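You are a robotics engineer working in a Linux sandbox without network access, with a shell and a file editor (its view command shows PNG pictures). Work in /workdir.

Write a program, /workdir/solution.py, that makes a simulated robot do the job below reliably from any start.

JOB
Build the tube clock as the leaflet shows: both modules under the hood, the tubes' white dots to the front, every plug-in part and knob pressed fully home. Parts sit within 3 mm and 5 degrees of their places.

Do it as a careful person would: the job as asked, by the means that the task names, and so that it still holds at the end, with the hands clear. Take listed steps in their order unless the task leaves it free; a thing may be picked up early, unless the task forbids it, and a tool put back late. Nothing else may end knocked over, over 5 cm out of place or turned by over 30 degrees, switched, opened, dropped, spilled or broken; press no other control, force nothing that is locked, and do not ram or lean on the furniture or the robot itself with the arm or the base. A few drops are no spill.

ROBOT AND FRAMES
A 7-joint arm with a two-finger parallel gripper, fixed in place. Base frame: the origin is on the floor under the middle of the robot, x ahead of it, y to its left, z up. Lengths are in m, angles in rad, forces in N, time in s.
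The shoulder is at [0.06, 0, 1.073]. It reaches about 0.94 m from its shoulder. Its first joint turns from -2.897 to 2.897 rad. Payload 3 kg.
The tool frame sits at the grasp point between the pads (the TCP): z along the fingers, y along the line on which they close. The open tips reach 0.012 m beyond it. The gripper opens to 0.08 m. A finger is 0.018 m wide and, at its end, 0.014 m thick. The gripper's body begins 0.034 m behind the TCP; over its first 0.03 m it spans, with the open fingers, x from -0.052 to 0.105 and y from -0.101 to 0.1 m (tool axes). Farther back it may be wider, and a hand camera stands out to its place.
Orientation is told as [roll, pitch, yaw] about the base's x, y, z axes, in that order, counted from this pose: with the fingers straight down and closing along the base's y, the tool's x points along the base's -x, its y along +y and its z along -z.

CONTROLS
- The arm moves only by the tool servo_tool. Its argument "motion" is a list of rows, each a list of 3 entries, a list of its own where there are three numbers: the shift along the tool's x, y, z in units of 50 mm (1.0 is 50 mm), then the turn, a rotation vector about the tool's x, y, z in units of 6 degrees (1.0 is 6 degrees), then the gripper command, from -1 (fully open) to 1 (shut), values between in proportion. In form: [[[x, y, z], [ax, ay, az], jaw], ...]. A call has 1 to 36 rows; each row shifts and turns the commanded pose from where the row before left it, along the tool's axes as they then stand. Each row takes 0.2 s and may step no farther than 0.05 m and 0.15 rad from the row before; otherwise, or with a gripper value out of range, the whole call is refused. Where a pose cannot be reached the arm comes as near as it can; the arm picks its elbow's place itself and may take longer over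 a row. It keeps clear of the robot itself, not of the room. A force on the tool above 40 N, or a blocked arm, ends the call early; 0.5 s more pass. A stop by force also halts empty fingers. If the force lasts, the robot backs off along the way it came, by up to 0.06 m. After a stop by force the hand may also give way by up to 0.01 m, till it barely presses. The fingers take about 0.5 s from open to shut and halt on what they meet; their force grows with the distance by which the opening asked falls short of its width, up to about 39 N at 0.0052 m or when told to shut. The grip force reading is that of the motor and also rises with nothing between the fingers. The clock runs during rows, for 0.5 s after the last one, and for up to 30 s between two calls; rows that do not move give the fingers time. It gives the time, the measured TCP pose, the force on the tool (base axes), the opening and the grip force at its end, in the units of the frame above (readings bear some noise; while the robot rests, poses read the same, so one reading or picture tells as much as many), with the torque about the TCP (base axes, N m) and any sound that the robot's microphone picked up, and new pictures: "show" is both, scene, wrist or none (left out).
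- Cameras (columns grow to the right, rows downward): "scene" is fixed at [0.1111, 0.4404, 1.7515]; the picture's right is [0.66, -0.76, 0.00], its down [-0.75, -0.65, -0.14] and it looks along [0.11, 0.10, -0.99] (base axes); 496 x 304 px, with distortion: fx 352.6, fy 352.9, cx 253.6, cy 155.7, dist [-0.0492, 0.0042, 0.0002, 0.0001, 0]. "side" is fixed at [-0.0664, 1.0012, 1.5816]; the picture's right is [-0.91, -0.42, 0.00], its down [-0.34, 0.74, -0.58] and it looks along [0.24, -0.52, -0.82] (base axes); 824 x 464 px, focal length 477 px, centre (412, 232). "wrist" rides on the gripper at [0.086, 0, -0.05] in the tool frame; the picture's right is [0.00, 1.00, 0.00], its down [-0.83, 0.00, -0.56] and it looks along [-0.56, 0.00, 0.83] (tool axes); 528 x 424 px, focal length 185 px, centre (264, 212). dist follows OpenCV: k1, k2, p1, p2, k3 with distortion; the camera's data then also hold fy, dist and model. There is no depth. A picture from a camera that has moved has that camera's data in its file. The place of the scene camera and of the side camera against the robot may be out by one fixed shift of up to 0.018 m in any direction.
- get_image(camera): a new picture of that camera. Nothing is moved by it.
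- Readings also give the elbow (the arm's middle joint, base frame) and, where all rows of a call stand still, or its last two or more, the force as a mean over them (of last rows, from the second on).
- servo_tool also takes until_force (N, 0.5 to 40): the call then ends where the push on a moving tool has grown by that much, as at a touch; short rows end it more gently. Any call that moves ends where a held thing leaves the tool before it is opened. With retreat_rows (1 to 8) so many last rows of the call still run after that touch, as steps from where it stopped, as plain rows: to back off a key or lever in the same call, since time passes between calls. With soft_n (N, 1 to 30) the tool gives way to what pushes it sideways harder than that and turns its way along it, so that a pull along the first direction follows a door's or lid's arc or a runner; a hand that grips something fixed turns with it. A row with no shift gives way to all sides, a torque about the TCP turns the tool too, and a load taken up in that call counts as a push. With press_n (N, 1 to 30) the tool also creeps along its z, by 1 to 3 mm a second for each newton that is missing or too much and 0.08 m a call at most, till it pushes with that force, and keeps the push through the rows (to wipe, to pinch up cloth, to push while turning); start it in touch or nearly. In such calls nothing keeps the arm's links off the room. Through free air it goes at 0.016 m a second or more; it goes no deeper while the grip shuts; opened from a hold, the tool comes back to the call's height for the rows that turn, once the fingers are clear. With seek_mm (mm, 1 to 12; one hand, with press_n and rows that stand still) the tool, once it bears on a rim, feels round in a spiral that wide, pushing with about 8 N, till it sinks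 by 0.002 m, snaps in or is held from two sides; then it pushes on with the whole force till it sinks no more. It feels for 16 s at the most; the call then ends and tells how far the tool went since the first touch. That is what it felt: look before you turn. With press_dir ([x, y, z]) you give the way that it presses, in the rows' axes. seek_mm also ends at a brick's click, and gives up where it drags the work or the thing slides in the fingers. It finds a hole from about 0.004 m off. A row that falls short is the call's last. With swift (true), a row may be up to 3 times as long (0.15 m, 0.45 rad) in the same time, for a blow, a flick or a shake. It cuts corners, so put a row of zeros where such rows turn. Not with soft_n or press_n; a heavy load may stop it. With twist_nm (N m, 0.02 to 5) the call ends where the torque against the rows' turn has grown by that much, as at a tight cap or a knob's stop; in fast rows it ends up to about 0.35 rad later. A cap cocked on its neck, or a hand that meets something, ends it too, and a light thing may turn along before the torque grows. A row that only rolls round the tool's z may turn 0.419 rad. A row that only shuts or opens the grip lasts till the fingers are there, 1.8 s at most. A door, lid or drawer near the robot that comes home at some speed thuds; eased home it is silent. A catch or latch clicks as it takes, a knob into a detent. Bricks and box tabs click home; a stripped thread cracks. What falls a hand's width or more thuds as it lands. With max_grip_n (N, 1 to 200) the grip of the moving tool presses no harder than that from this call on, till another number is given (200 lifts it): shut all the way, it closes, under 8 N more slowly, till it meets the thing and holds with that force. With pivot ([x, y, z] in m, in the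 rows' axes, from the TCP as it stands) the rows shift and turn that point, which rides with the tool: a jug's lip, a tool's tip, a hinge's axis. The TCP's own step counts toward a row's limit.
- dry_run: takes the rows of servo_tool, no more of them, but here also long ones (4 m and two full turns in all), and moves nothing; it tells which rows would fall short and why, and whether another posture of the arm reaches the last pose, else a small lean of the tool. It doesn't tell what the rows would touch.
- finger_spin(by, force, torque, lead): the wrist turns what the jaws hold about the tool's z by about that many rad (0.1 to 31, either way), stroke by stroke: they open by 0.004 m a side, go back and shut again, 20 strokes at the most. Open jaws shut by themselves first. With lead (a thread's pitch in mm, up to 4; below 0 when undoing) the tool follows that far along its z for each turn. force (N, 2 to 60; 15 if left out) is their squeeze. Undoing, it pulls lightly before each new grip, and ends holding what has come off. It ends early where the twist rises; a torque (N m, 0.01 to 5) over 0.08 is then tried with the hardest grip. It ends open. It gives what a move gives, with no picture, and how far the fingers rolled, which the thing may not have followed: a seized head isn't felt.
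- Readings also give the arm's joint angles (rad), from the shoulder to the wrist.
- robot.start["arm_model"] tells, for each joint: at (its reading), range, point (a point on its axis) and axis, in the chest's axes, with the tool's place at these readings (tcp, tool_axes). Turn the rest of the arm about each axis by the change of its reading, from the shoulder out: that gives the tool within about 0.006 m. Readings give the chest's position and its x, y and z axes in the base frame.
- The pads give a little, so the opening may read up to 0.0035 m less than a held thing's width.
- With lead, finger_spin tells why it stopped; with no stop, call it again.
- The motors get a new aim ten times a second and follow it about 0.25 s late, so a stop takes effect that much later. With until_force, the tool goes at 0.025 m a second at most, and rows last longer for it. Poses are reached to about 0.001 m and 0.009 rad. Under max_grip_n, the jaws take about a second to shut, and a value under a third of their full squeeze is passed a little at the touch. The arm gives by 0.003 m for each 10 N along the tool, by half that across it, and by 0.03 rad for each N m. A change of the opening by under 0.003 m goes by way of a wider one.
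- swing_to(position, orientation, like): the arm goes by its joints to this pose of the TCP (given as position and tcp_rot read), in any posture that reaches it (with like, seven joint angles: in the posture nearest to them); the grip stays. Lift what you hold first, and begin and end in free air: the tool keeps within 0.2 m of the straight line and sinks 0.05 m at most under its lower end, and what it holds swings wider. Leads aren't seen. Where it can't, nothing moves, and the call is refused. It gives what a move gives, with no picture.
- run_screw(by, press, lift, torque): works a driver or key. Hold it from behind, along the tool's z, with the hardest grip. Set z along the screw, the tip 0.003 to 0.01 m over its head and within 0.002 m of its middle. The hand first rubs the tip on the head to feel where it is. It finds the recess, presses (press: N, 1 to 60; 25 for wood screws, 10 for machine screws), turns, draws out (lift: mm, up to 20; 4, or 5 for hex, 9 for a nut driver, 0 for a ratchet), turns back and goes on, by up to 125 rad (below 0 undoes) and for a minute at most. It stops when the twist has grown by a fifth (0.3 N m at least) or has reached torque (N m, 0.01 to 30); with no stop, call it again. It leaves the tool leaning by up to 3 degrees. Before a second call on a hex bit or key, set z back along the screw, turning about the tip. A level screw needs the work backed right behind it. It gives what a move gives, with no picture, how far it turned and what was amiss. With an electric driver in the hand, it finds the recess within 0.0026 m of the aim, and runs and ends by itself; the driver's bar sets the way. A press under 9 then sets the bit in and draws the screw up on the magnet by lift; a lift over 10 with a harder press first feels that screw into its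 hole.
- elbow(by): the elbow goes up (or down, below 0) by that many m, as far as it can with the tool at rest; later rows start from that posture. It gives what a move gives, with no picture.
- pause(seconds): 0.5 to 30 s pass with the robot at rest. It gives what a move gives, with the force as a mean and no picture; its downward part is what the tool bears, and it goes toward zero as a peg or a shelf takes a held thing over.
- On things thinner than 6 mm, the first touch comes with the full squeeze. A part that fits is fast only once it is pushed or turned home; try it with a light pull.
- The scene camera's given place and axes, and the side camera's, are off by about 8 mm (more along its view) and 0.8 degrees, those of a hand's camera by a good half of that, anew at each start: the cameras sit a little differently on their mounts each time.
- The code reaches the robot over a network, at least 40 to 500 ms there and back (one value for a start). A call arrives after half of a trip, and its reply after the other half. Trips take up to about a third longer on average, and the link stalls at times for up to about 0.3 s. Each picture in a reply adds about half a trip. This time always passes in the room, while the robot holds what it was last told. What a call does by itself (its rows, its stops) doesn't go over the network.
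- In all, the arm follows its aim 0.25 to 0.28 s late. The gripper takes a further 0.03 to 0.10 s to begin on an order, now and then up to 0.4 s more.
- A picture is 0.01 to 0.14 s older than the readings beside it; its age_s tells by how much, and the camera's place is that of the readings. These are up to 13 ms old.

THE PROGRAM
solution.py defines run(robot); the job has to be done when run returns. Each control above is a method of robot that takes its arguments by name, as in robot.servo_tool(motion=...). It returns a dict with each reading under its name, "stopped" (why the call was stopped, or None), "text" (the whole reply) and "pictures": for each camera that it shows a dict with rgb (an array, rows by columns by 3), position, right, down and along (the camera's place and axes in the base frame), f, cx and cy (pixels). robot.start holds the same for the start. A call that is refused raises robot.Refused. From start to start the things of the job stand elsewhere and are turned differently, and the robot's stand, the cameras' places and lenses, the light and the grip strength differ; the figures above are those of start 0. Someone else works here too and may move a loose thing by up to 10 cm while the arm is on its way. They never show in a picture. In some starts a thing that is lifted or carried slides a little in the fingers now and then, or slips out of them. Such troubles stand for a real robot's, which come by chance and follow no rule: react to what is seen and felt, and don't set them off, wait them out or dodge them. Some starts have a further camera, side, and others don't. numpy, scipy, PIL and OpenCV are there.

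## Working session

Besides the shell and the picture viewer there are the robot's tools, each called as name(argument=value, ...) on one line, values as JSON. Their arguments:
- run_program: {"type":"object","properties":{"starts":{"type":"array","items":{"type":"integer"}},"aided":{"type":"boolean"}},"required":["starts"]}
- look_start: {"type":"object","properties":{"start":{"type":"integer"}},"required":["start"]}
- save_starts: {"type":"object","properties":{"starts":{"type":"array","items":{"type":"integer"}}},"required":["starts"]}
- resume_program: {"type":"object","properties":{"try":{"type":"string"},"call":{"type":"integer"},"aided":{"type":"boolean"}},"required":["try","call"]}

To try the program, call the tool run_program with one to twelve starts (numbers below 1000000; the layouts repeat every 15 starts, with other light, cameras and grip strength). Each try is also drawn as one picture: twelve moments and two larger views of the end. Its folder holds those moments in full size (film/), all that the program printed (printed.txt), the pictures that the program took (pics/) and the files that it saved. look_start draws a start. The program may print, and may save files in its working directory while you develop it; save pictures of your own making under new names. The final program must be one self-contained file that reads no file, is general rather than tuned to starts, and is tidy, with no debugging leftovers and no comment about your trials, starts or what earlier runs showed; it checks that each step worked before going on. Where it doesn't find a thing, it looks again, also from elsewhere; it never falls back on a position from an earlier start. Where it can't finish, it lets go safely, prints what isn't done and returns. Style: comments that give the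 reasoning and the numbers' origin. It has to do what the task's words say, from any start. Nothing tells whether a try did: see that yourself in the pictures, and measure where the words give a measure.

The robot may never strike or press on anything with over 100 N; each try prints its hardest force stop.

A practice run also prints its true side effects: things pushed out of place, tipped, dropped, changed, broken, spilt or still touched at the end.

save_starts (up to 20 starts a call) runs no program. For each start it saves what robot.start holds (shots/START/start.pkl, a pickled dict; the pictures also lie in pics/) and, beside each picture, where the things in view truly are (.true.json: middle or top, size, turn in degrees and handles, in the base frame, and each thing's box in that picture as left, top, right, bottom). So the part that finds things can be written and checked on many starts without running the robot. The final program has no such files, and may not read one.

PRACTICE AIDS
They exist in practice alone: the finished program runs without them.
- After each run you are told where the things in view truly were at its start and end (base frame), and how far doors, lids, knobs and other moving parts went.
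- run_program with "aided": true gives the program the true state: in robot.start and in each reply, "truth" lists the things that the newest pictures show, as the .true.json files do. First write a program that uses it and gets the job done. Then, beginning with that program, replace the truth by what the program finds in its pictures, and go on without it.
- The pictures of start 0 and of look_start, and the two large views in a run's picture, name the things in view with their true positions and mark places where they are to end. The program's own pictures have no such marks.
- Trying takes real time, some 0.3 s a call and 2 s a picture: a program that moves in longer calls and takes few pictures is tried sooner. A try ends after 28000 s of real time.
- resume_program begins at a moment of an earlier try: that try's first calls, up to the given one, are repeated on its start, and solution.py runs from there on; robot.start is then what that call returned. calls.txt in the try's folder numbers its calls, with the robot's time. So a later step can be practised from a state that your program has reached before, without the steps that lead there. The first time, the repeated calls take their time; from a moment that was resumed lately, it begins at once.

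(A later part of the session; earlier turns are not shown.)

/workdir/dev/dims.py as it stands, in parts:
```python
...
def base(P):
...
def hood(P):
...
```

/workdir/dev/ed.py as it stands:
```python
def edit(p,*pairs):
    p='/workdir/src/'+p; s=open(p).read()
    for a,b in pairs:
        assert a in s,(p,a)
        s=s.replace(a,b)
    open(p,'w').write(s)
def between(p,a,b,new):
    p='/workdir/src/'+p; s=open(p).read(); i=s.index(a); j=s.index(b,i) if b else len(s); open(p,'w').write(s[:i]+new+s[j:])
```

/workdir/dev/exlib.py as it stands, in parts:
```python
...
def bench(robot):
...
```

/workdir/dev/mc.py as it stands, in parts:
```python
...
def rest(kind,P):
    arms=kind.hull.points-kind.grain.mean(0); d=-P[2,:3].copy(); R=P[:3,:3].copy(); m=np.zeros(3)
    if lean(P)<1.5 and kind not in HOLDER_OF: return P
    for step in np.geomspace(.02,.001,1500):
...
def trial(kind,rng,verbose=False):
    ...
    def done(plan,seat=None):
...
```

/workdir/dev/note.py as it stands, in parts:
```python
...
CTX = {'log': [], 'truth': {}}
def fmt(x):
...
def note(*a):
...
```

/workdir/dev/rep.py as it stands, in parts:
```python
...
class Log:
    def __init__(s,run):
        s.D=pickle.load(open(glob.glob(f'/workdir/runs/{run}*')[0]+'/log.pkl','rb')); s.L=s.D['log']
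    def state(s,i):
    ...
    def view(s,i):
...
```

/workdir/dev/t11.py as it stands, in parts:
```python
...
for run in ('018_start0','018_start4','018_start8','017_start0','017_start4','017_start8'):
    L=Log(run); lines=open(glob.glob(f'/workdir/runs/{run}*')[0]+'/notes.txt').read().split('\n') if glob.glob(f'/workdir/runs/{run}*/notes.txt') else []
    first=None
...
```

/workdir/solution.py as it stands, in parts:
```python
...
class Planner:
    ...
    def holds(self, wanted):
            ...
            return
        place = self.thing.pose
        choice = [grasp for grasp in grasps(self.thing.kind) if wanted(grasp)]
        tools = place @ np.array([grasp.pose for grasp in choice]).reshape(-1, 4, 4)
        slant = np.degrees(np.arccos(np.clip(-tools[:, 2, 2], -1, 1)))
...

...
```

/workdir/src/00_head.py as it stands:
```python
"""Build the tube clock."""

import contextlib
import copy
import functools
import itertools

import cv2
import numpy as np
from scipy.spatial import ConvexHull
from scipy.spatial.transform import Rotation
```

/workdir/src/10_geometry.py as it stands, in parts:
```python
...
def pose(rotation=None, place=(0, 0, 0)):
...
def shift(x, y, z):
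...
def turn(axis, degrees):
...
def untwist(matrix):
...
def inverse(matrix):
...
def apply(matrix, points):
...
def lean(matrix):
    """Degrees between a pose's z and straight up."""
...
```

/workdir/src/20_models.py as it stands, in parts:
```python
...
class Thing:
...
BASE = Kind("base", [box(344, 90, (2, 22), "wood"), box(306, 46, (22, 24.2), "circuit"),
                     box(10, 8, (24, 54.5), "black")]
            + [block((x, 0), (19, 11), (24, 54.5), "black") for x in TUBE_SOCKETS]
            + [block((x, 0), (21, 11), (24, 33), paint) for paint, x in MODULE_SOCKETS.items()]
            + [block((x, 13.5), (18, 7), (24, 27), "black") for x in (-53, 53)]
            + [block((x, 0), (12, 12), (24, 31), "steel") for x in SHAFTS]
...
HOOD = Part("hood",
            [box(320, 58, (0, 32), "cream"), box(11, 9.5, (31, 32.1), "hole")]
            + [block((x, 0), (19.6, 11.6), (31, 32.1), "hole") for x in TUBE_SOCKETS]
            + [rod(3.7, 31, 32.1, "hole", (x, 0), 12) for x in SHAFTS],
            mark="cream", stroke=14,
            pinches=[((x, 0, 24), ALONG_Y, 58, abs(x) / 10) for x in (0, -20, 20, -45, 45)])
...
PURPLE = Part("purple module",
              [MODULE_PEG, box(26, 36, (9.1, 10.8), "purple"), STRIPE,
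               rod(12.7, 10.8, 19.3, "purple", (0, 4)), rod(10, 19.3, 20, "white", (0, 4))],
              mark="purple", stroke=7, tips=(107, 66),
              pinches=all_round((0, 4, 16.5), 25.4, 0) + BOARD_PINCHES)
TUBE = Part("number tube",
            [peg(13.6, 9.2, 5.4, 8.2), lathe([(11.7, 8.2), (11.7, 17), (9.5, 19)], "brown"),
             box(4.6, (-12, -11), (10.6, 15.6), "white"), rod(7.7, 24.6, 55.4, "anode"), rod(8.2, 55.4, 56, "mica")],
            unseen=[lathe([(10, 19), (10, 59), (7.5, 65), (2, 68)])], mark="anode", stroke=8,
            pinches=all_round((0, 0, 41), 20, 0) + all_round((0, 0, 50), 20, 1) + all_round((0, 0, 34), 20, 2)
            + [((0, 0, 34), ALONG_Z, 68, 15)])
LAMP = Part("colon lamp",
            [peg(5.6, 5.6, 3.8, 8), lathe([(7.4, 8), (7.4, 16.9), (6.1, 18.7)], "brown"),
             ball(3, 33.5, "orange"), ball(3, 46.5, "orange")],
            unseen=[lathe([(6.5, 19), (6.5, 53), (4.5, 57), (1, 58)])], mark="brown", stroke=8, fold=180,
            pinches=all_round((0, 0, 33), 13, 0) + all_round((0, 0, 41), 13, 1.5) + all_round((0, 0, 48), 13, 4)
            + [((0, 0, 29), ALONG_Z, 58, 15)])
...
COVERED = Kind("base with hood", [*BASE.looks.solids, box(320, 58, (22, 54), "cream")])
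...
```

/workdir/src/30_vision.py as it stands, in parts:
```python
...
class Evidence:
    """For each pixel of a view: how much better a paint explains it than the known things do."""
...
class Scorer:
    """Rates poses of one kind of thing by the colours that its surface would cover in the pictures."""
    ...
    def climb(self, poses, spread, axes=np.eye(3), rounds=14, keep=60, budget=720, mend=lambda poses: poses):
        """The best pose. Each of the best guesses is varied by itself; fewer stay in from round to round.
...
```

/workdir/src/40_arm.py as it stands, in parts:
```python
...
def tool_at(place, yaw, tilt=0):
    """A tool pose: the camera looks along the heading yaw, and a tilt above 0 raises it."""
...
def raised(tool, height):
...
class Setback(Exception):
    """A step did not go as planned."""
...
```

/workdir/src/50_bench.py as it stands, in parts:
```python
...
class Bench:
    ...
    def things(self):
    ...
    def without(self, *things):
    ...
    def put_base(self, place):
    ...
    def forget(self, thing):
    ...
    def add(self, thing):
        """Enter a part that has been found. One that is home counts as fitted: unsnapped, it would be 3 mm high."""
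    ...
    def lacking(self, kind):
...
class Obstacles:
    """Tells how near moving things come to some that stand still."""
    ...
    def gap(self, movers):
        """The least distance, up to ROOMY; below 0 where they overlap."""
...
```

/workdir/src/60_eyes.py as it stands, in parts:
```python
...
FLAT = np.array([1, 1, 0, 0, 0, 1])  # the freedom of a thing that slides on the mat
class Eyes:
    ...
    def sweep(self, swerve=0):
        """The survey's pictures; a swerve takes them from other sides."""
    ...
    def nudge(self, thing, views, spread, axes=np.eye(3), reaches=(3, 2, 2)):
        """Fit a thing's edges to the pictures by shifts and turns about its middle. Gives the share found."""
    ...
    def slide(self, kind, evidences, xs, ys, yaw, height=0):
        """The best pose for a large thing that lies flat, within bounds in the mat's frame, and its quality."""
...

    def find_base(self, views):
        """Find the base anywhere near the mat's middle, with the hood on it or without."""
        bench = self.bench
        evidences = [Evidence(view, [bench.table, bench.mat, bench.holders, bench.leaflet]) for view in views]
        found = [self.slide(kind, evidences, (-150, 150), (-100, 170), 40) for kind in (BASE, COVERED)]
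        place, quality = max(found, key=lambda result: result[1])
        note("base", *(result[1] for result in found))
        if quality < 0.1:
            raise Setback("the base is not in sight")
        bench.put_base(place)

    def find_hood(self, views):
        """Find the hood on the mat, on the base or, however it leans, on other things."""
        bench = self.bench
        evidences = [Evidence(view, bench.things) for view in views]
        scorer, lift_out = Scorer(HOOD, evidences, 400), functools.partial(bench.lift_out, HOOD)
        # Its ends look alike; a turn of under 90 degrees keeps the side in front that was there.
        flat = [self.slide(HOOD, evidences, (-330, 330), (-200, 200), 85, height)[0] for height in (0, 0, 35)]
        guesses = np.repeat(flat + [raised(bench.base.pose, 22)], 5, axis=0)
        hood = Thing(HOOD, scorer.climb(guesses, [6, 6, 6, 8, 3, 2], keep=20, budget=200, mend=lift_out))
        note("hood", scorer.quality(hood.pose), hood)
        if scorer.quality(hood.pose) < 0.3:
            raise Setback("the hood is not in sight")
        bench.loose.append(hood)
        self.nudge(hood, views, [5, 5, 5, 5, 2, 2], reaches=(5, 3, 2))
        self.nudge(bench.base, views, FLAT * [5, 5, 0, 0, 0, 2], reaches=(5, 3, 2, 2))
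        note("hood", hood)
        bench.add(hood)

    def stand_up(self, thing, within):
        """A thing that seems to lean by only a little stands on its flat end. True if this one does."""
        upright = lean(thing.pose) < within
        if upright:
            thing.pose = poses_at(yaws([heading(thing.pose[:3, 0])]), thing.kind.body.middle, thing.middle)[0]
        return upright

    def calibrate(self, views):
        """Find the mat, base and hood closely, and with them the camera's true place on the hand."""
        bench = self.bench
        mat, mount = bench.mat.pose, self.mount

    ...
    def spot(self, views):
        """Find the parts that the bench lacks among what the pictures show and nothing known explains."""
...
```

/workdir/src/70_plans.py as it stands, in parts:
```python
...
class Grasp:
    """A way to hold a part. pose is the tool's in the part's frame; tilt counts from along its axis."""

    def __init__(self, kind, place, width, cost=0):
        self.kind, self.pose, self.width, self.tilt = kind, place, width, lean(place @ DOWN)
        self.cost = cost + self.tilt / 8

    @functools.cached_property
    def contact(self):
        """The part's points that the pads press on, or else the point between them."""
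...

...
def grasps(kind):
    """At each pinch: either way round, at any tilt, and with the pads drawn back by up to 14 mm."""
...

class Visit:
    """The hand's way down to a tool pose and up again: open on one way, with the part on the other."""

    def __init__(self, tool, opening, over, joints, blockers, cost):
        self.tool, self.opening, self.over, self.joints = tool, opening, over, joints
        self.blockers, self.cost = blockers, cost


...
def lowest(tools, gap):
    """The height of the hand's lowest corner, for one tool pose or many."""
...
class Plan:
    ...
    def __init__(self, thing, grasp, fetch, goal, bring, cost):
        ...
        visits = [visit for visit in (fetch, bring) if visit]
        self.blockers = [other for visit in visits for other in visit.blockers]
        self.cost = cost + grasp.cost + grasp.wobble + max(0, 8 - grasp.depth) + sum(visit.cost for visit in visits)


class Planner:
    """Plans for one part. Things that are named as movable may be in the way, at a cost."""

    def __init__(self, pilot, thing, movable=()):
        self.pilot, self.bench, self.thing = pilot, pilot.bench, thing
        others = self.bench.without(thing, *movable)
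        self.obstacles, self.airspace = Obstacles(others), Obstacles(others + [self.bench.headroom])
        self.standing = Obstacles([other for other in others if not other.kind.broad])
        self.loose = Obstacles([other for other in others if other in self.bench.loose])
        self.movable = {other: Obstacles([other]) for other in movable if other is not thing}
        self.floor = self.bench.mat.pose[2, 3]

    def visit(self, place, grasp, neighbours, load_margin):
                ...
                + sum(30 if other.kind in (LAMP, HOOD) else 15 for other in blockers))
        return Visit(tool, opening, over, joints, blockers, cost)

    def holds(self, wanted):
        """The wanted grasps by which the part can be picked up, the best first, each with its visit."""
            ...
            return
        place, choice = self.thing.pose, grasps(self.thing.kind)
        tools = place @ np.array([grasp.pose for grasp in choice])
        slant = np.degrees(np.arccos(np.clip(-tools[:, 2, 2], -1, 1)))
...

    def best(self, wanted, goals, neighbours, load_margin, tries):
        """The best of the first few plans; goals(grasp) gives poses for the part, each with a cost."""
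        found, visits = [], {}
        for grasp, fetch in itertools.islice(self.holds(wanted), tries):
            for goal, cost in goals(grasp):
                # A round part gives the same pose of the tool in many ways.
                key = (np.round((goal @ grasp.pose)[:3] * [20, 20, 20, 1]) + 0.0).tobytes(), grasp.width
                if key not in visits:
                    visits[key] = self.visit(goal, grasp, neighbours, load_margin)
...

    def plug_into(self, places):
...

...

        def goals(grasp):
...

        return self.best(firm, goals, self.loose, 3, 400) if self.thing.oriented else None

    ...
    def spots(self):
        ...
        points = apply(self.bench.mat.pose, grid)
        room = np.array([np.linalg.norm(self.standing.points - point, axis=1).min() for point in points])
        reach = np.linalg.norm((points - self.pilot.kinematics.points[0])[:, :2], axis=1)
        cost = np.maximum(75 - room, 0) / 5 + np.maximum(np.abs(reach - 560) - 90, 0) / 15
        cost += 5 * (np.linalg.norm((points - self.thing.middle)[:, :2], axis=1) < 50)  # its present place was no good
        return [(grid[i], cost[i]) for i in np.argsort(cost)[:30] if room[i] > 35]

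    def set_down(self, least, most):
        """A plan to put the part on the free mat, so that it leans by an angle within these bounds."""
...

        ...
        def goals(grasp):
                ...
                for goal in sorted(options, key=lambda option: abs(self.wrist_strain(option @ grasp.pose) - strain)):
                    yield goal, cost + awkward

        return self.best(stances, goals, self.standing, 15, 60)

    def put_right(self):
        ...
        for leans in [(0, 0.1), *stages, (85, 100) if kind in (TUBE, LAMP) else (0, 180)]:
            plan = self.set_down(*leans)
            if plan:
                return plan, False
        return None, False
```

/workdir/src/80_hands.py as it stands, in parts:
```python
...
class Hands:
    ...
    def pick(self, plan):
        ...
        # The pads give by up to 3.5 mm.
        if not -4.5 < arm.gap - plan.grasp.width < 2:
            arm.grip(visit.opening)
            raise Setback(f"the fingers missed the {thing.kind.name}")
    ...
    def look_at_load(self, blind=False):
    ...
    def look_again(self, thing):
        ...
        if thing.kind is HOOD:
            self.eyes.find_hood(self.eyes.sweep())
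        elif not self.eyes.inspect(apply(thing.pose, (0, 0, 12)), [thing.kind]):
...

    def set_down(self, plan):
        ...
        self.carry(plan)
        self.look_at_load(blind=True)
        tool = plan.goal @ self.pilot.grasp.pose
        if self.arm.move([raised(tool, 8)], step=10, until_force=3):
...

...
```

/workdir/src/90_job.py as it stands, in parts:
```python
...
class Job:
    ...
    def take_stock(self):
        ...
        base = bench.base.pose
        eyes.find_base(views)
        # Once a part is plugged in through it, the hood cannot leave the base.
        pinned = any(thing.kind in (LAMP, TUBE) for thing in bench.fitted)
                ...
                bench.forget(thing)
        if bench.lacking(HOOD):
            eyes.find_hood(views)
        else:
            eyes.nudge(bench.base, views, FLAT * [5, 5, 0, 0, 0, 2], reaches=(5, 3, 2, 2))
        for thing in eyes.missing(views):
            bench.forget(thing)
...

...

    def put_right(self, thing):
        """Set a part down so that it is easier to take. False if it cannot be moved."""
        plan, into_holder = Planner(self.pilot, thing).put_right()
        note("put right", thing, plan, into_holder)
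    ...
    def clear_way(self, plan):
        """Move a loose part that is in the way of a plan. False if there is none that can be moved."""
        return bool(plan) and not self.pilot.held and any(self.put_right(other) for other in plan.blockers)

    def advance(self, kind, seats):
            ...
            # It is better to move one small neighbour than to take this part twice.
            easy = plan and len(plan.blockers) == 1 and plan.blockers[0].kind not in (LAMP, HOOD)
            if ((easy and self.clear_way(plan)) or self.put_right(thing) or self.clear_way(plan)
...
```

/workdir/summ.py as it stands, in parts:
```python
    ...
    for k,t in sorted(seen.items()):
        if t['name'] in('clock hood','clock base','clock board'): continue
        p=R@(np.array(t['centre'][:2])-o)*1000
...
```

```bash
cd /workdir/dev && cat > e.py <<'EOF'
from ed import *
edit('70_plans.py',
('''    def __init__(self, tool, opening, over, joints, blockers, cost):
''','''    def __init__(self, tool, opening, over, joints, movers, blockers, cost):
'''),
('self.blockers, self.cost = blockers, cost','self.movers, self.blockers, self.cost = movers, blockers, cost'),
('return Visit(tool, opening, over, joints, blockers, cost)','return Visit(tool, opening, over, joints, passing_by + load, blockers, cost)'),
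('''        self.blockers = [other for visit in visits for other in visit.blockers]
''','''        self.movers = [mover for visit in visits for mover in visit.movers]
        self.blockers = [other for visit in visits for other in visit.blockers]
'''),
('''    """Plans for one part. Things that are named as movable may be in the way, at a cost."""

    def __init__(self, pilot, thing, movable=()):
        self.pilot, self.bench, self.thing = pilot, pilot.bench, thing
''','''    """Plans for one part.

    Things that are named as movable may be in its way, at a cost. It is not put where it
    would be in the way of the plan that is waiting.
    """

    def __init__(self, pilot, thing, movable=(), waiting=None):
        self.pilot, self.bench, self.thing, self.waiting = pilot, pilot.bench, thing, waiting
'''),
('''            for goal, cost in goals(grasp):
''','''            for goal, cost in goals(grasp):
                if self.waiting and Obstacles([Thing(self.thing.kind, goal)]).gap(self.waiting.movers) < 4:
                    continue
'''),
("np.argsort(cost)[:30] if room[i] > 35]","np.argsort(cost) if room[i] > 35]"),
)
edit('90_job.py',
('def put_right(self, thing):','def put_right(self, thing, waiting=None):'),
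('Planner(self.pilot, thing).put_right()','Planner(self.pilot, thing, waiting=waiting).put_right()'),
('any(self.put_right(other) for','any(self.put_right(other, plan) for'))
EOF
python3 e.py; (OMP_NUM_THREADS=1 timeout 560 python3 mc.py purple 1 1 v > /tmp/mc1 2>&1 & OMP_NUM_THREADS=1 timeout 560 python3 mc.py purple 13 1 v > /tmp/mc2 2>&1; wait); cat /tmp/mc1 /tmp/mc2 | sed -e 's/ err([^)]*)[^>]*//' | cut -c1-200 | head -40
```

```text
1 0/0/0 plug <purple (-200.2 -88.9 13.3) t91.7 y112.9> None
0/0/0 put right <purple (-200.2 -88.9 13.3) t91.7 y112.9> None False
0/0/0 put right <hood (0 -70 0) t0.0 y0.0> None False
0/0/0 put right <hood (0 -70 0) t0.0 y0.0> None False
0/0/0 SETBACK there is no way to take a purple module (156.1 -13.6 348.4) (0.1 -0.5 0.3) 80.10
FAIL 47 <purple (-200.2 -88.9 13.3) t91.7 y112.9 STUCK <purple (-200.2 -88.9 13.3) t91.7 y112.9 168s
13 0/0/0 plug <purple (-115.2 -16.3 6.5) t59.3 y67.3> None
0/0/0 put right <purple (-115.2 -16.3 6.5) t59.3 y67.3> None False
0/0/0 put right <hood (0 -70 0) t0.0 y0.0> None False
0/0/0 put right <hood (0 -70 0) t0.0 y0.0> None False
0/0/0 SETBACK there is no way to take a purple module (-197.5 -392.9 283.3) (0.2 0.2 0) 80.10
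FAIL 35 <purple (-115.2 -16.3 6.5) t59.3 y67.3 STUCK <purple (-115.2 -16.3 6.5) t59.3 y67.3 121s
```

```bash
cd /workdir/dev && cat > a.py <<'EOF'
from mc import *
core.note=lambda *a:None
Job.advance=lambda *a:(_ for _ in ()).throw(Setback('x'))
for n in (1,13):
    job,t=trial(PURPLE,np.random.default_rng(n)); b=job.bench; hood=[h for h in b.loose if h.kind is HOOD][0]
    for u,v in ((0,-70),(40,-70),(40,-114),(-40,-114),(0,-114),(900,0)):
        hood.pose=b.mat.pose@shift(u,v,0); P=Planner(job.pilot,t); t0=time.time()
        H=list(itertools.islice(P.holds(lambda g:True),200)); p=P.put_right()[0]
        print((u,v),len(H),fmt(p),p.blockers if p else '','%.0f'%(time.time()-t0))
    hood.pose=b.mat.pose@shift(0,-70,0); U=Planner(job.pilot,t,b.loose); p=U.put_right()[0]; print(fmt(p),[fmt(x)[:20] for x in p.blockers])
EOF
OMP_NUM_THREADS=1 python3 a.py | cut -c1-190
```

```text
FAIL 47 <purple (-200.2 -88.9 13.3) t91.7 y112.9 STUCK <purple (-200.2 -88.9 13.3) t91.7 y112.9 0s
(0, -70) 0 None  6
(40, -70) 48 [cost 31.3 tcp(-10.4 0 16) tilt 60 (y23 t32 o52 c2.7) -> (317.8 -74.3 2) t15 (y120 t45 o52 c2.3)] [] 4
(40, -114) 44 [cost 34.3 tcp(-7.7 0 12.1) tilt 75 (y23 t17 o52 c0.6) -> (322.5 -68.7 4.7) t30 (y-30 t45 o52 c2.9)] [] 4
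(-40, -114) 0 None  4
(0, -114) 0 None  4
(900, 0) 51 [cost 24.9 tcp(-10.4 0 16) tilt 60 (y23 t32 o52 c0.0) -> (-122.6 -110 2) t15 (y90 t45 o52 c0.0)] [] 4
[cost 84.9 tcp(-10.4 0 16) tilt 60 (y23 t32 o52 c30.0) -> (-122.6 -110 2) t15 (y90 t45 o52 c30.0)] ['<hood (0 -70 0) t0.0', '<hood (0 -70 0) t0.0']
FAIL 35 <purple (-115.2 -16.3 6.5) t59.3 y67.3 STUCK <purple (-115.2 -16.3 6.5) t59.3 y67.3 0s
(0, -70) 0 None  4
(40, -70) 0 None  4
(40, -114) 0 None  4
(-40, -114) 0 None  3
(0, -114) 0 None  3
(900, 0) 4 [cost 38.1 tcp(-12 0 10) tilt 90 (y157 t31 o44 c3.2) -> (-127.1 -110 5.4) t45 (y90 t45 o52 c0.0)] [] 3
[cost 98.1 tcp(-12 0 10) tilt 90 (y157 t31 o44 c33.2) -> (-127.1 -110 5.4) t45 (y90 t45 o52 c30.0)] ['<hood (0 -70 0) t0.0', '<hood (0 -70 0) t0.0']
```

```bash
cd /workdir/dev && cat > e.py <<'EOF'
from ed import *
edit('70_plans.py',
('''        self.movers = [mover for visit in visits for mover in visit.movers]
        self.blockers = [other for visit in visits for other in visit.blockers]
''','''        self.blockers = [(other, visit) for visit in visits for other in visit.blockers]
'''),
('''    Things that are named as movable may be in its way, at a cost. It is not put where it
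    would be in the way of the plan that is waiting.
''','''    Things that are named as movable may be in its way, at a cost. It is not put where it
    would be in the way of a visit that is waiting.
'''),
('''        self.pilot, self.bench, self.thing, self.waiting = pilot, pilot.bench, thing, waiting
''','''        self.pilot, self.bench, self.thing = pilot, pilot.bench, thing
        self.reserved = Obstacles(waiting.movers if waiting else [])
'''),
('''        self.standing = Obstacles([other for other in others if not other.kind.broad])
''','''        self.standing = Obstacles([other for other in self.bench.without(thing) if not other.kind.broad])
'''),
('''                if self.waiting and Obstacles([Thing(self.thing.kind, goal)]).gap(self.waiting.movers) < 4:
                    continue
''',''),
('''                    yield goal, cost + awkward

        return self.best(stances, goals, self.standing, 15, 60)
''','''                    if self.reserved.gap([Thing(kind, goal)]) > 4:
                        yield goal, cost + awkward

        return self.best(choice, stances, goals, self.standing, 8, 60)
'''),
('def set_down(self, least, most):','def set_down(self, choice, least, most):'),
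('''    def best(self, wanted, goals, neighbours, load_margin, tries):''','''    def best(self, choice, wanted, goals, neighbours, load_margin, tries):'''),
('self.holds(wanted)','self.holds(choice, wanted)'),
('def holds(self, wanted):','def holds(self, choice, wanted):'),
('        place, choice = self.thing.pose, grasps(self.thing.kind)\n','        place = self.thing.pose\n'),
('self.best(firm, goals,','self.best(grasps(kind), firm, goals,'),
('''            plan = self.set_down(*leans)
            if plan:
                return plan, False
        return None, False
''','''            plan = self.set_down(grasps(kind), *leans)
            if plan:
                return plan, False
        return self.set_down(rough_grasps(thing), lean(thing.pose) - 5, lean(thing.pose) + 5), False
'''),
('''    """A way to hold a part. pose is the tool's in the part's frame; tilt counts from along its axis."""

''','''    """A way to hold a part. pose is the tool's in the part's frame; tilt counts from along its axis."""

    rough = False

'''),
('''@functools.cache
def alone(kind):''','''class RoughGrasp(Grasp):
    """A pinch across corners. The part turns between the pads, so this only does to get it out of a tight spot."""

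    rough, is_sound, wobble = True, True, 0


@functools.cache
def alone(kind):'''),
('''class Visit:''','''def rough_grasps(thing):
    """Pinches from above and from any side, with the fingertips 3 or 6 mm over what the part lies on."""
    points, found = apply(thing.pose, thing.kind.grain), []
    for yaw, tilt, height in itertools.product(range(0, 360, 15), (0, 15, 30), (3, 6)):
        tool = tool_at(thing.middle, yaw, tilt)
        tool = raised(tool, points[:, 2].min() + height - lowest(tool, 20))
        x, y, z = apply(inverse(tool), points).T
        between = y[(np.abs(x) < 9) & (np.abs(z) < 12)]
        if len(between):
            tool = tool @ shift(0, (between.min() + between.max()) / 2, 0)
            # The narrowest pinch is the one most square to the part.
            found.append(RoughGrasp(thing.kind, inverse(thing.pose) @ tool, np.ptp(between), np.ptp(between)))
    return found


class Visit:'''),
('''tools = place @ np.array([grasp.pose for grasp in choice])''','''tools = place @ np.array([grasp.pose for grasp in choice]).reshape(-1, 4, 4)'''),
)
edit('80_hands.py',
('''        if not -4.5 < arm.gap - plan.grasp.width < 2:
''','''        if not (arm.gap > 2 if plan.grasp.rough else -4.5 < arm.gap - plan.grasp.width < 2):
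'''),
('''        self.look_at_load(blind=True)
''','''        if not plan.grasp.rough:
            self.look_at_load(blind=True)
'''))
edit('90_job.py',
('any(self.put_right(other, plan) for other in plan.blockers)','any(self.put_right(*blocker) for blocker in plan.blockers)'),
('plan.blockers[0].kind','plan.blockers[0][0].kind'))
EOF
python3 e.py; sed -i "s/steps.append(f\"{'' if u is t/steps.append(('R' if plan.grasp.rough else '')+f\"{'' if u is t/; s/if lean(P)<1.5 and kind not in HOLDER_OF: return P/if lean(P)<1.5 and kind not in HOLDER_OF: return P\n    if lean(P)<25 and kind in HOLDER_OF: return P@inverse(pose(P[:3,:3]))@turn('z',heading(P[:3,0]))@turn('x',-30)/" mc.py; (OMP_NUM_THREADS=1 timeout 570 python3 mc.py purple 0 30 > /tmp/mc1 2>&1 & OMP_NUM_THREADS=1 timeout 570 python3 mc.py colon 100 30 > /tmp/mc2 2>&1; wait); cat /tmp/mc1 /tmp/mc2 | cut -c1-200
```

```text
0 ok   8 <purple (-236 -51.3 20) t180.0 y-124.4 105>92 40>59 35>37 FIT 16s
1 ok   47 <purple (-200.2 -88.9 13.3) t91.7 y112.9 R89>92 35>37 numb:0>0 FIT 19s
2 ok   8 <purple (-320.2 -59.8 13.3) t91.6 y9.8 R88>92 35>37 numb:0>0 FIT 15s
3 ok   8 <purple (-223.7 -57.6 1.5) t31.0 y-177.2 0>30 FIT 28s
4 ok   55 <purple (-248.4 -49.4 0) t0.0 y-20.6 FIT 4s
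5 ok   55 <purple (-195.5 -88.7 13.3) t91.7 y-104.2 20>30 FIT 10s
6 ok   73 <purple (-267.3 -128.3 20) t180.0 y128.7 105>92 35>37 FIT 7s
7 ok   51 <purple (-216.6 -58.6 13.3) t91.6 y-128.1 20>30 FIT 11s
8 ok   55 <purple (-242.6 -111.7 20) t180.0 y61.7 105>92 20>30 holder FIT 27s
9 ok   73 <purple (-276.5 -87.9 20) t180.0 y-133.9 105>92 35>37 FIT 7s
10 ok   4 <purple (-179.1 -39.4 0) t0.0 y132.4 FIT 2s
11 ok   59 <purple (-194.5 -68.6 20) t180.0 y174.4 105>92 35>37 FIT 7s
12 ok   39 <purple (-238.3 16.2 13.3) t91.6 y68.8 75>59 numb:0>0 FIT 8s
13 ok   35 <purple (-115.2 -16.3 6.5) t59.3 y67.3 R55>59 FIT 6s
14 ok   59 <purple (-181.7 -112.9 20) t180.0 y-93.0 105>92 35>37 FIT 7s
15 ok   35 <purple (38 2.9 6.5) t59.3 y113.7 R55>59 numb:0>0 numb:0>0 FIT 11s
16 ok   33 <purple (-224.9 -44.5 20) t180.0 y22.8 105>92 35>37 FIT 7s
17 ok   4 <purple (-287.4 -77.6 20) t180.0 y-40.3 100>92 20>30 holder FIT 24s
18 ok   35 <purple (-193.3 -88.7 20) t180.0 y92.5 125>180 105>92 65>59 0>30 FIT 27s
19 ok   33 <purple (-200.8 -111.8 20) t180.0 y178.2 105>92 35>37 FIT 7s
20 ok   35 <purple (-199.8 -56.9 6.5) t59.3 y133.4 0>30 FIT 9s
21 ok   65 <purple (-264.2 -89.3 1.5) t31.1 y-7.7 holder FIT 11s
22 ok   4 <purple (-244.8 -33.8 13.3) t91.7 y85.9 65>59 0>30 FIT 12s
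23 ok   0 <purple (-247.6 -57.1 0) t0.0 y-95.7 FIT 2s
24 ok   72 <purple (-259.1 -86.9 3.8) t37.4 y-2.5 FIT 1s
25 ok   47 <purple (-189.2 -131.1 1.5) t31.0 y-96.6 FIT 9s
26 ok   8 <purple (-231.5 -54.7 13.3) t91.7 y60.5 30>0 FIT 5s
27 ok   0 <purple (-118.5 -10.1 3.8) t37.3 y-88.3 holder FIT 6s
28 ok   39 <purple (336.9 -33.4 20) t180.0 y-124.7 105>98 35>31 0>30 FIT 23s
29 ok   51 <purple (-28.4 -10.2 3.8) t37.4 y58.6 R32>37 FIT 13s
100 ok   4 <colon (-44.9 120.2 7.8) t91.5 y97.8 90>91 85>91 0>0 FIT 13s
101 ok   65 <colon (-151.2 -42.3 7.8) t91.5 y-113.1 90>91 85>91 90>91 0>0 FIT 11s
102 ok   73 <colon (-114.8 -43.5 7.8) t91.4 y-14.4 85>91 0>0 FIT 5s
103 ok   33 <colon (-20.8 -57.7 7.8) t91.4 y-30.0 85>91 0>0 FIT 5s
104 ok   55 <colon (-112.1 -0.2 0) t0.0 y-120.2 FIT 1s
105 ok   65 <colon (-283.5 -95.1 0) t0.0 y58.0 FIT 1s
106 ok   33 <colon (44.1 163.4 -2.2) t91.5 y-88.5 90>91 85>91 0>0 FIT 6s
107 ok   52 <colon (32.1 -36.3 7.8) t91.5 y-130.1 R87>91 85>91 85>91 0>0 FIT 13s
108 ok   0 <colon (-14.4 134.9 7.8) t91.4 y-71.7 R88>91 85>91 0>0 FIT 10s
109 ok   33 <colon (50.4 -9 7.8) t91.5 y-56.1 85>91 0>0 FIT 5s
110 ok   33 <colon (17.9 5.2 7.8) t91.4 y-114.9 R88>91 85>91 85>91 0>0 FIT 13s
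111 FAIL 47 <colon (-101.8 192.4 -2.2) t91.4 y-47.7 STUCK <colon (-101.8 192.4 -2.2) t91.4 y-47.7 2s
112 ok   59 <colon (-238.6 78.4 7.8) t91.5 y-9.2 R87>91 85>91 0>0 FIT 10s
113 ok   65 <colon (-136.7 1.3 7.8) t91.5 y156.9 85>91 0>0 FIT 5s
114 ok   59 <colon (-93.7 117.3 7.8) t91.4 y108.4 R88>91 85>91 0>0 FIT 10s
115 ok   39 <colon (-70.1 138 7.8) t91.4 y75.7 90>91 85>91 0>0 FIT 8s
116 ok   56 <colon (58.4 -3.8 7.8) t91.4 y109.2 85>91 0>0 FIT 5s
117 ok   52 <colon (81.2 -34.6 7.8) t91.4 y77.5 85>91 0>0 FIT 5s
118 ok   72 <colon (66.7 126.6 7.8) t91.4 y-84.7 90>91 85>91 85>91 0>0 FIT 12s
119 ok   73 <colon (-115.8 -45.6 7.8) t91.4 y-62.1 85>91 0>0 FIT 6s
120 ok   65 <colon (-300.3 -102.7 7.8) t91.4 y-49.5 0>0 FIT 2s
121 ok   65 <colon (-289.4 -87.6 7.8) t91.5 y172.6 85>91 0>0 FIT 4s
122 ok   8 <colon (-54.8 158.9 -2.2) t91.5 y101.8 R86>91 85>91 0>0 FIT 7s
123 ok   0 <colon (-55.7 -49.7 7.8) t91.4 y-175.6 85>91 90>91 85>91 0>0 FIT 12s
124 ok   35 <colon (-73.6 -33 7.8) t91.4 y49.0 85>91 0>0 FIT 5s
125 FAIL 73 <colon (-109.7 0.3 7.8) t91.5 y98.4 STUCK <colon (-109.7 0.3 7.8) t91.5 y98.4 8s
126 ok   65 <colon (-92.5 -67.6 7.8) t91.4 y83.5 85>91 0>0 FIT 6s
127 FAIL 47 <colon (-68.1 182.9 -2.2) t91.4 y-107.4 STUCK <colon (-68.1 182.9 -2.2) t91.4 y-107.4 3s
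128 ok   55 <colon (-284.7 -96.5 7.8) t91.5 y8.1 85>91 0>0 FIT 5s
129 ok   33 <colon (-55.8 191.6 -2.2) t91.4 y-56.5 R87>91 85>91 85>91 0>0 FIT 12s
```

```bash
cd /workdir/dev && (OMP_NUM_THREADS=1 timeout 570 python3 mc.py number 200 30 > /tmp/mc1 2>&1 & OMP_NUM_THREADS=1 timeout 570 python3 mc.py number 300 30 > /tmp/mc2 2>&1; wait); cat /tmp/mc1 /tmp/mc2 | cut -c1-170
```

```text
200 ok   0 <number (-95 -80.7 12.3) t92.2 y-111.3 85>92 0>0 FIT 10s
201 ok   65 <number (-175.7 -93.4 12.3) t92.3 y-15.4 85>92 0>0 FIT 6s
202 ok   59 <number (-239.7 15.3 12.7) t92.6 y99.8 fit 90>93 0>0 FIT 10s
203 ok   65 <number (270.8 226.5 2.3) t92.3 y-16.3 90>92 0>0 FIT 5s
204 ok   4 <number (238.6 180.6 2.3) t92.3 y82.1 0>0 FIT 2s
205 ok   33 <number (258.5 76.1 13) t92.9 y-135.3 85>92 0>0 FIT 8s
206 ok   33 <number (266.6 48.6 12.5) t92.4 y-158.1 85>92 0>0 FIT 9s
207 ok   52 <number (-285.1 4.8 13) t93.0 y136.4 fit fit 0>0 FIT 5s
208 ok   35 <number (-62.8 -70.6 12.3) t92.3 y-158.5 85>92 90>92 0>0 FIT 11s
209 ok   55 <number (-254.2 89.1 12.4) t92.3 y-84.4 fit 85>92 0>0 FIT 11s
210 ok   65 <number (288.3 197.5 2.3) t92.3 y146.3 90>92 90>92 0>0 FIT 10s
211 ok   59 <number (191.1 53.8 12.4) t92.3 y14.5 numb:0>0 fit 0>0 FIT 7s
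212 ok   0 <number (-111.5 -30.9 12.3) t92.3 y167.5 0>0 FIT 3s
213 ok   59 <number (356.9 -79.5 12.3) t92.3 y74.3 85>92 0>0 FIT 7s
214 ok   0 <number (-320.4 54.4 12.3) t92.3 y68.7 fit fit 0>0 FIT 5s
215 ok   35 <number (-68.5 -115.8 12.4) t92.3 y-115.1 0>0 FIT 3s
216 ok   51 <number (272.1 138.5 12.3) t92.3 y-53.3 85>92 0>0 FIT 6s
217 ok   4 <number (-164.6 -57.3 12.3) t92.3 y-70.6 85>92 0>0 FIT 7s
218 ok   33 <number (188.2 11.9 12.3) t92.3 y16.2 90>92 0>0 FIT 9s
219 ok   59 <number (486.6 79.7 2.3) t92.3 y137.5 0>0 FIT 3s
220 ok   4 <number (-150.8 -48 12.4) t92.4 y-90.8 90>92 0>0 FIT 6s
221 ok   72 <number (198.3 130.9 12.3) t92.3 y-19.5 numb:0>0 fit 90>92 0>0 FIT 12s
222 ok   73 <number (181.4 -34.9 12.3) t92.3 y170.8 numb:85>92 numb:0>0 fit 90>92 0>0 FIT 20s
223 ok   72 <number (-246.2 -22.4 12.7) t92.6 y78.8 0>0 FIT 3s
224 FAIL 8 <number (-235 215.8 2.7) t92.6 y-98.9 STUCK <number (-235 215.8 2.7) t92.6 y-98.9 14s
225 ok   8 <number (-83.3 -79.1 12.3) t92.3 y-95.6 0>0 FIT 4s
226 ok   35 <number (79.5 -80.5 12.3) t92.3 y-170.5 85>92 0>0 FIT 7s
227 ok   73 <number (197.4 25.1 12.4) t92.4 y166.8 numb:85>92 90>93 numb:0>0 fit 0>0 FIT 16s
228 ok   39 <number (279.1 104.8 12.3) t92.3 y77.0 fit 0>0 FIT 6s
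229 ok   33 <number (217.5 82 12.4) t92.3 y147.1 0>0 FIT 3s
300 ok   0 <number (-32.5 -140.9 12.3) t92.3 y-157.0 90>92 0>0 FIT 8s
301 ok   56 <number (-292 23 12.3) t92.3 y-53.4 fit fit 85>92 0>0 FIT 12s
302 ok   8 <number (-27.3 -123.4 12.5) t92.4 y99.5 0>0 FIT 3s
303 ok   73 <number (299.9 110.6 0) t0.0 y-26.6 fit numb:85>92 0>0 FIT 11s
304 ok   4 <number (117.4 -33.2 12.4) t92.4 y-115.8 90>92 90>92 0>0 FIT 12s
305 ok   65 <number (309.3 163 2.4) t92.4 y87.5 85>92 0>0 FIT 6s
306 ok   8 <number (-262.7 4.3 12.4) t92.4 y-52.3 fit fit numb:85>92 85>92 numb:90>92 numb:0>0 fit 0>0 FIT 24s
307 ok   51 <number (337.6 61 12.4) t92.3 y-22.7 fit 0>0 FIT 5s
308 ok   39 <number (346.1 69.2 12.3) t92.3 y8.7 fit 0>0 FIT 6s
309 ok   33 <number (-237.9 -13.8 12.7) t92.5 y-33.0 fit fit fit 0>0 FIT 7s
310 ok   59 <number (260.5 26.6 12.3) t92.3 y69.9 85>92 0>0 FIT 11s
311 ok   72 <number (-313.7 104.5 12.4) t92.4 y166.4 fit fit 0>0 FIT 5s
312 ok   0 <number (169.7 -48 0) t0.0 y114.7 0>0 FIT 3s
313 ok   65 <number (267.9 31 12.4) t92.4 y179.4 90>92 0>0 FIT 8s
314 ok   73 <number (-76.9 -109 12.4) t92.4 y25.6 85>92 0>0 FIT 6s
315 ok   39 <number (332.6 13.3 12.3) t92.3 y-104.1 fit 85>92 0>0 FIT 8s
316 ok   0 <number (-136.7 -95.9 12.3) t92.3 y47.8 85>92 0>0 FIT 6s
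317 ok   56 <number (247.7 123.9 12.3) t92.3 y38.8 0>0 FIT 3s
318 ok   52 <number (227.4 44.4 12.7) t92.6 y92.0 0>0 FIT 4s
319 ok   35 <number (-209.9 29.7 12.3) t92.3 y-68.7 fit 85>92 numb:0>0 fit 0>0 FIT 13s
320 ok   65 <number (-182.3 -101.4 12.3) t92.3 y123.1 0>0 FIT 3s
321 ok   72 <number (-351.7 -131.9 12.4) t92.4 y-61.6 0>0 FIT 4s
322 ok   52 <number (-252.9 106.3 12.3) t92.3 y102.5 fit fit 85>92 0>0 FIT 12s
323 ok   8 <number (337.6 77.4 12.4) t92.4 y168.1 fit numb:85>92 0>0 FIT 15s
324 ok   47 <number (-288.7 110.8 12.3) t92.3 y115.5 fit fit fit 90>92 90>92 85>92 0>0 FIT 22s
325 ok   0 <number (200.4 -0.7 12.3) t92.3 y-51.2 0>0 FIT 3s
326 ok   56 <number (-301.1 -8 12.4) t92.4 y-163.1 fit fit fit 85>92 0>0 FIT 24s
327 ok   72 <number (250.7 93.4 12.3) t92.3 y-105.8 85>92 0>0 FIT 9s
328 ok   65 <number (-190.2 -64.9 12.3) t92.3 y-133.1 0>0 FIT 2s
329 ok   55 <number (-217.2 93.8 12.3) t92.3 y53.4 fit 85>92 0>0 FIT 7s
```

```bash
cd /workdir/dev && cat > e.py <<'EOF'
from ed import *
edit('70_plans.py',
('''        room = np.array([np.linalg.norm(self.standing.points - point, axis=1).min() for point in points])
        reach = np.linalg.norm((points - self.pilot.kinematics.points[0])[:, :2], axis=1)
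        cost = np.maximum(75 - room, 0) / 5 + np.maximum(np.abs(reach - 560) - 90, 0) / 15
''','''        tall = self.standing.points[self.standing.points[:, 2] > self.floor + 35]
        room, headroom = (KDTree(cloud[:, :2]).query(points[:, :2])[0] for cloud in (self.standing.points, tall))
        reach = np.linalg.norm((points - self.pilot.kinematics.points[0])[:, :2], axis=1)
        # The fingers want 60 mm about them, the palm and the camera 115 mm; the arm is at ease at 470 to 650 mm.
        cost = (np.maximum(60 - room, 0) / 5 + np.maximum(115 - headroom, 0) / 8
                + np.maximum(np.abs(reach - 560) - 90, 0) / 15)
'''))
edit('00_head.py',('import ConvexHull','import ConvexHull, KDTree'))
between('60_eyes.py','    def find_base','    def stand_up','''    def find_base(self, views):
        """Find the base anywhere near the mat's middle; a hood that is fitted counts as a piece of it."""
        bench = self.bench
        hoods = [thing for thing in bench.loose if thing.kind is HOOD]
        kind = COVERED if any(thing.kind is HOOD for thing in bench.fitted) else BASE
        evidences = [Evidence(view, [bench.table, bench.mat, bench.holders, bench.leaflet, *hoods]) for view in views]
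        place, quality = self.slide(kind, evidences, (-150, 150), (-100, 170), 40)
        stayed = Scorer(kind, evidences, 400).quality(bench.base.pose)
        note("base", quality, stayed, untwist(inverse(bench.base.pose) @ place))
        if quality < 0.1 and stayed < 0.1:
            raise Setback("the base is not in sight")
        # Colours place it to a few mm only, so the known place is kept if it does about as well.
        if stayed < quality - 0.05:
            bench.put_base(place)

    def find_hood(self, views):
        """Find the hood on the mat, on the base or, however it leans, on other things."""
        bench = self.bench
        evidences = [Evidence(view, bench.things) for view in views]
        scorer, lift_out = Scorer(HOOD, evidences, 400), functools.partial(bench.lift_out, HOOD)
        # Its ends look alike; a turn of under 90 degrees keeps the side in front that was there.
        flat = [self.slide(HOOD, evidences, (-330, 330), (-200, 200), 85, height)[0] for height in (0, 0, 35)]
        guesses = np.repeat(flat + [raised(bench.base.pose, 22)], 5, axis=0)
        hood = Thing(HOOD, scorer.climb(guesses, [6, 6, 6, 8, 3, 2], keep=20, budget=200, mend=lift_out))
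        note("hood", scorer.quality(hood.pose), hood)
        if scorer.quality(hood.pose) < 0.3:
            raise Setback("the hood is not in sight")
        bench.loose.append(hood)
        share = self.nudge(hood, views, [5, 5, 5, 10, 2, 2], reaches=(5, 5, 3, 2))
        note("hood", share, hood)
        return hood

    def find_large_things(self, views):
        """See afresh where the hood and the base are."""
        bench = self.bench
        # The hood comes first, as it may hide much of the base.
        hood = self.find_hood(views) if bench.lacking(HOOD) else None
        self.find_base(views)
        share = self.nudge(bench.base, views, FLAT * [5, 5, 0, 0, 0, 2], reaches=(5, 3, 2, 2))
        note("base", share, bench.base)
        if hood:
            bench.add(hood)

''')
edit('80_hands.py',('self.eyes.find_hood(self.eyes.sweep())','self.eyes.find_large_things(self.eyes.sweep())'))
edit('90_job.py',
('''        eyes.find_base(views)
''',''),
('''        if bench.lacking(HOOD):
            eyes.find_hood(views)
        else:
            eyes.nudge(bench.base, views, FLAT * [5, 5, 0, 0, 0, 2], reaches=(5, 3, 2, 2))
''','''        eyes.find_large_things(views)
'''))
EOF
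python3 e.py; cat > t17.py <<'EOF'
# take_stock's large things on logged sweeps
from rep import *
import re,core
for run in sys.argv[1:]:
    L=Log(run); done=set()
    for line in open(glob.glob(f'/workdir/runs/{run}*')[0]+'/notes.txt'):
        m=re.match(r'\d+/\d+/(\d+) base ',line)
        if m and int(m[1])>10 and int(m[1]) not in done and len(done)<6:
            i=int(m[1]); done.add(i)
            for shifted in (0,1):
                e,b=L.state(i-1); W=[L.view(j) for j in range(i-7,i)]
                CTX['truth']={(t['name'],tuple(t['centre'])):t for j in range(i-7,i) for t in L.L[j]['truth']}
                T=[t for t in CTX['truth'].values() if t['name']=='clock base'][0]
                pinned=any(t.kind in (LAMP,TUBE) for t in b.fitted)
                for t in b.things:
                    if t.kind is HOOD and not pinned and t is not e.pilot.held: b.forget(t)
                if shifted: b.put_base(b.base.pose@shift(40,-30,0)@turn('z',5))
                out=[]; core.note=lambda *a: out.append(' '.join(map(fmt,a[1:] if a[0]=='base' else a[1:2]+a[2:]*len(out)))[:70].replace('<base','').split(' t0.0')[0])
                e.find_large_things(W); d=b.base.pose[:2,3]-np.array(T['centre'][:2])*1000
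                print(run[:3]+run[9:],i,shifted,*out[:],'ERR',fmt(d),'hood fitted' if any(t.kind is HOOD for t in b.fitted) else '',flush=True)
EOF
(OMP_NUM_THREADS=1 timeout 570 python3 t17.py 023_start82 022_start65 > /tmp/mc1 2>&1 & OMP_NUM_THREADS=1 timeout 570 python3 t17.py 023_start77 021_start56  > /tmp/mc2 2>&1; wait); cat /tmp/mc1 /tmp/mc2 | cut -c1-210
```

```text
02382 46 0 0.88 0.75 <hood (-0.1 -70.1 0.6) t0.2 y-0.1 err(0.1 0.6 0.1) t0 y0> 0.61 0.61 (0.2 1.4 0 0 0 0.1) 0.66  (-0.2 59.8 0) ERR (0.17 0.34) 
02382 46 1 0.89 0.75 <hood (-0.1 -70.1 0.6) t0.2 y-0.1 err(0.1 0.6 0.1) t0 y0> 0.61 -0.22 (-37.6 33.9 0 0 0 -4.8) 0.66  (-0.2 59.8 0) ERR (0.18 0.34) 
02382 73 0 0.82 0.88 <hood (-42.3 -35.9 12.8) t25.0 y-27.5 err(0.02 0.43 -0.19) t25 y- 0.63 0.62 (-3 -0.1 0 0 0 0.5) 0.64  (-0.2 59.7 0) ERR (0.1 0.23) 
02382 73 1 0.78 0.87 <hood (-42.3 -35.9 12.8) t24.9 y-27.5 err(0.01 0.43 -0.2) t25 y-2 0.62 -0.11 (-40.4 34.3 0 0 0 -4.7) 0.64  (-0.2 59.7 0) ERR (0.1 0.23) 
02382 101 0 0.76 0.90 <hood (-22.4 9.5 27.9) t24.5 y-16.1 err(-0.02 -0.04 -0.04) t25 y- 0.63 0.62 (0.2 0.1 0 0 0 0.8) 0.58  (-0.1 59.4 0) ERR (-0.08 -0.05) 
02382 101 1 0.76 0.91 <hood (-22.4 9.6 27.9) t24.6 y-16.1 err(-0.02 -0.03 -0.02) t25 y- 0.63 -0.08 (-37.8 33.5 0 0 0 -4.1) 0.58  (-0.1 59.4 0) ERR (-0.08 -0.06) 
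02382 117 0 0.82 0.94 <hood (-22.3 9.7 28) t24.9 y-16.1 err(-0.03 0.01 0.07) t25 y-16> 0.59 0.04 (0.6 44.1 0 0 0 17.7) 0.59  (-0.3 59.4 0) ERR (-0.19 0.12) 
02382 117 1 0.82 0.94 <hood (-22.3 9.7 28) t24.9 y-16.1 err(-0.03 -0.01 0.07) t25 y-16> 0.58 -0.70 (-32.7 78.1 0 0 0 12.4) 0.59  (-0.3 59.4 0) ERR (-0.2 0.12) 
02382 128 0 0.83 0.94 <hood (-22.3 9.5 27.9) t24.9 y-16.2 err(0.04 -0.2 -0.05) t25 y-16 0.59 0.01 (0.7 45.4 0 0 0 16.7) 0.57  (-0.3 59.4 0) ERR (-0.13 0.06) 
02382 128 1 0.82 0.94 <hood (-22.2 9.5 27.9) t25.0 y-16.2 err(0.06 -0.2 -0.06) t25 y-16 0.60 -0.70 (-32.3 77.8 0 0 0 12.1) 0.57  (-0.3 59.4 0) ERR (-0.13 0.06) 
02382 139 0 0.75 0.96 <hood (-22.3 9.3 27.7) t24.8 y-16.1 err(0 -0.34 -0.2) t25 y-16> 0.63 -0.01 (13.7 54.6 0 0 0 16.8) 0.57  (-0.1 59.3 0) ERR (-0.14 -0.18) 
02382 139 1 0.79 0.94 <hood (-22.3 9.3 27.7) t24.8 y-16.2 err(-0.01 -0.32 -0.21) t25 y- 0.63 -0.77 (-18.7 86.7 0 0 0 11.7) 0.57  (-0.1 59.3 0) ERR (-0.14 -0.17) 
02265 51 0 0.89 0.85 <hood (68.9 -17.9 0.3) t0.1 y0.1 err(0.02 0.29 -0.3) t0 y0> 0.61 0.60 (0.2 1 0 0 0 0) 0.68  (-0.1 60 0) ERR (-0.5 0) 
02265 51 1 0.90 0.86 <hood (68.9 -17.9 0.3) 0.61 0.01 (-37.7 32.9 0 0 0 -4.8) 0.68  (-0.1 60 0) ERR (-0.5 0) 
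02265 93 0 0.74 0.73 (-1 -0.5 0 0 0 -0.1) 0.71  (-0.1 59.9 0) ERR (-0.6 0) hood fitted
02265 93 1 0.74 0.02 (-38.2 33 0 0 0 -5) 0.71  (-0.1 59.9 0) ERR (-0.6 0) hood fitted
02377 46 0 0.87 0.78 <hood (0.2 -70 0.5) t0.1 y-0.0 err(0.09 0.03 -0.3) t0 y0> 0.65 0.63 (1 1 0 0 0 0.8) 0.72  (0.1 59.9 0) ERR (-0.13 -0.1) 
02377 46 1 0.87 0.79 <hood (0.2 -70 0.5) t0.1 y0.0 err(0.09 0.02 -0.3) t0 y0> 0.65 -0.21 (-36.7 33.8 0 0 0 -4.9) 0.72  (0.1 59.9 0) ERR (-0.13 -0.1) 
02377 70 0 0.86 0.78 <hood (0.1 -70 0.1) t0.1 y-0.0 err(0 0 -0.7) t0 y0> 0.63 0.62 (0.1 1.8 0 0 0 0.4) 0.68  (0.1 60.2 0) ERR (0.03 0.1) 
02377 70 1 0.86 0.79 <hood (0.1 -70 0.1) t0.1 y-0.0 err(0 0 -0.7) t0 y0> 0.63 -0.21 (-37.2 35.2 0 0 0 -4.8) 0.68  (0.1 60.2 0) ERR (0.03 0.1) 
02377 105 0 0.82 0.79 <hood (17.8 -29.9 0.3) t0.2 y-0.2 err(0 -0.3 -0.5) t0 y0> 0.64 0.63 (0.2 1.1 0 0 0 0.1) 0.70  (0.2 60.2 0) ERR (0.13 -0.02) 
02377 105 1 0.86 0.84 <hood (17.8 -29.9 0.3) t0.3 y-0.2 err(0 -0.3 -0.5) t0 y0> 0.64 0.02 (-37 34.4 0 0 0 -4.9) 0.70  (0.2 60.2 0) ERR (0.13 -0.02) 
02377 117 0 0.78 0.94 <hood (0.4 60.5 22.4) t0.3 y0.2 err(-0.4 -0.33 -0.44) t0 y0> 0.54 0.51 (2.5 -0.2 0 0 0 0.6) 0.60  (0 60.3 0) ERR (0.13 0.25) hood fitted
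02377 117 1 0.83 0.87 <hood (0.4 60.7 22.3) t0.4 y0.2 err(-0.4 -0.2 -0.5) t0 y0> 0.54 -0.54 (-35.6 34.9 0 0 0 -4.4) 0.60  (0.2 60.3 0) ERR (0.26 0.11) hood fitted
02377 127 0 0.76 0.96 <hood (0.6 60.6 22.1) t0.2 y0.2 err(-0.3 -0.3 -0.7) t0 y0> 0.54 0.52 (-0.1 1.3 0 0 0 0.3) 0.57  (0.1 60.2 0) ERR (0.11 0.12) hood fitted
02377 127 1 0.81 0.90 <hood (0.5 60.6 22.1) t0.2 y0.2 err(-0.3 -0.3 -0.7) t0 y0> 0.56 -0.54 (-35.4 33.9 0 0 0 -5) 0.57  (0.2 60.2 0) ERR (0.17 0.07) hood fitted
02377 134 0 0.77 0.95 <hood (0.5 60.5 22.5) t0.2 y0.2 err(-0.35 -0.31 -0.3) t0 y0> 0.54 0.51 (-0.3 0.8 0 0 0 -0.1) 0.57  (-0.2 59.9 0) ERR (-0.34 0.11) hood fitted
02377 134 1 0.82 0.84 <hood (0.5 60.6 22.4) t0.3 y0.2 err(-0.37 -0.25 -0.36) t0 y0> 0.52 -0.57 (-35.8 33.7 0 0 0 -4.8) 0.60  (0.1 60 0) ERR (-0.09 0.01) hood fitted
02156 66 0 0.80 0.79 (1.6 1 0 0 0 0.6) 0.76  (-0.4 60.2 0) ERR (-0.05 -0.28) hood fitted
02156 66 1 0.79 0.01 (-35.9 34.5 0 0 0 -4.4) 0.76  (-0.4 60.2 0) ERR (-0.05 -0.28) hood fitted
02156 73 0 0.79 0.79 (-0.3 1.6 0 0 0 0.2) 0.78  (-0.4 60.1 0) ERR (-0.11 -0.33) hood fitted
02156 73 1 0.80 0.05 (-37.4 34.6 0 0 0 -5) 0.78  (-0.4 60.1 0) ERR (-0.11 -0.33) hood fitted
02156 80 0 0.81 0.81 (0.2 -0.3 0 0 0 -0.6) 0.82  (-0.4 60.2 0) ERR (-0.04 -0.24) hood fitted
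02156 80 1 0.81 0.03 (-37.1 32.9 0 0 0 -5.5) 0.82  (-0.4 60.2 0) ERR (-0.04 -0.24) hood fitted
02156 87 0 0.80 0.79 (0.9 0.4 0 0 0 0.2) 0.76  (-0.3 60.2 0) ERR (0.06 -0.29) hood fitted
02156 87 1 0.79 0.02 (-35.8 33.4 0 0 0 -4.8) 0.76  (-0.3 60.2 0) ERR (0.06 -0.29) hood fitted
02156 94 0 0.79 0.79 (-0.6 1.2 0 0 0 0) 0.79  (-0.5 60.3 0) ERR (0 -0.17) hood fitted
02156 94 1 0.79 0.04 (-38.6 33.8 0 0 0 -4.8) 0.79  (-0.5 60.3 0) ERR (0 -0.17) hood fitted
02156 101 0 0.81 0.80 (0.7 -0.7 0 0 0 -0.1) 0.81  (-0.4 60.2 0) ERR (-0.05 -0.28) hood fitted
02156 101 1 0.81 0.03 (-36.3 32.7 0 0 0 -5.3) 0.81  (-0.4 60.2 0) ERR (-0.05 -0.28) hood fitted
```

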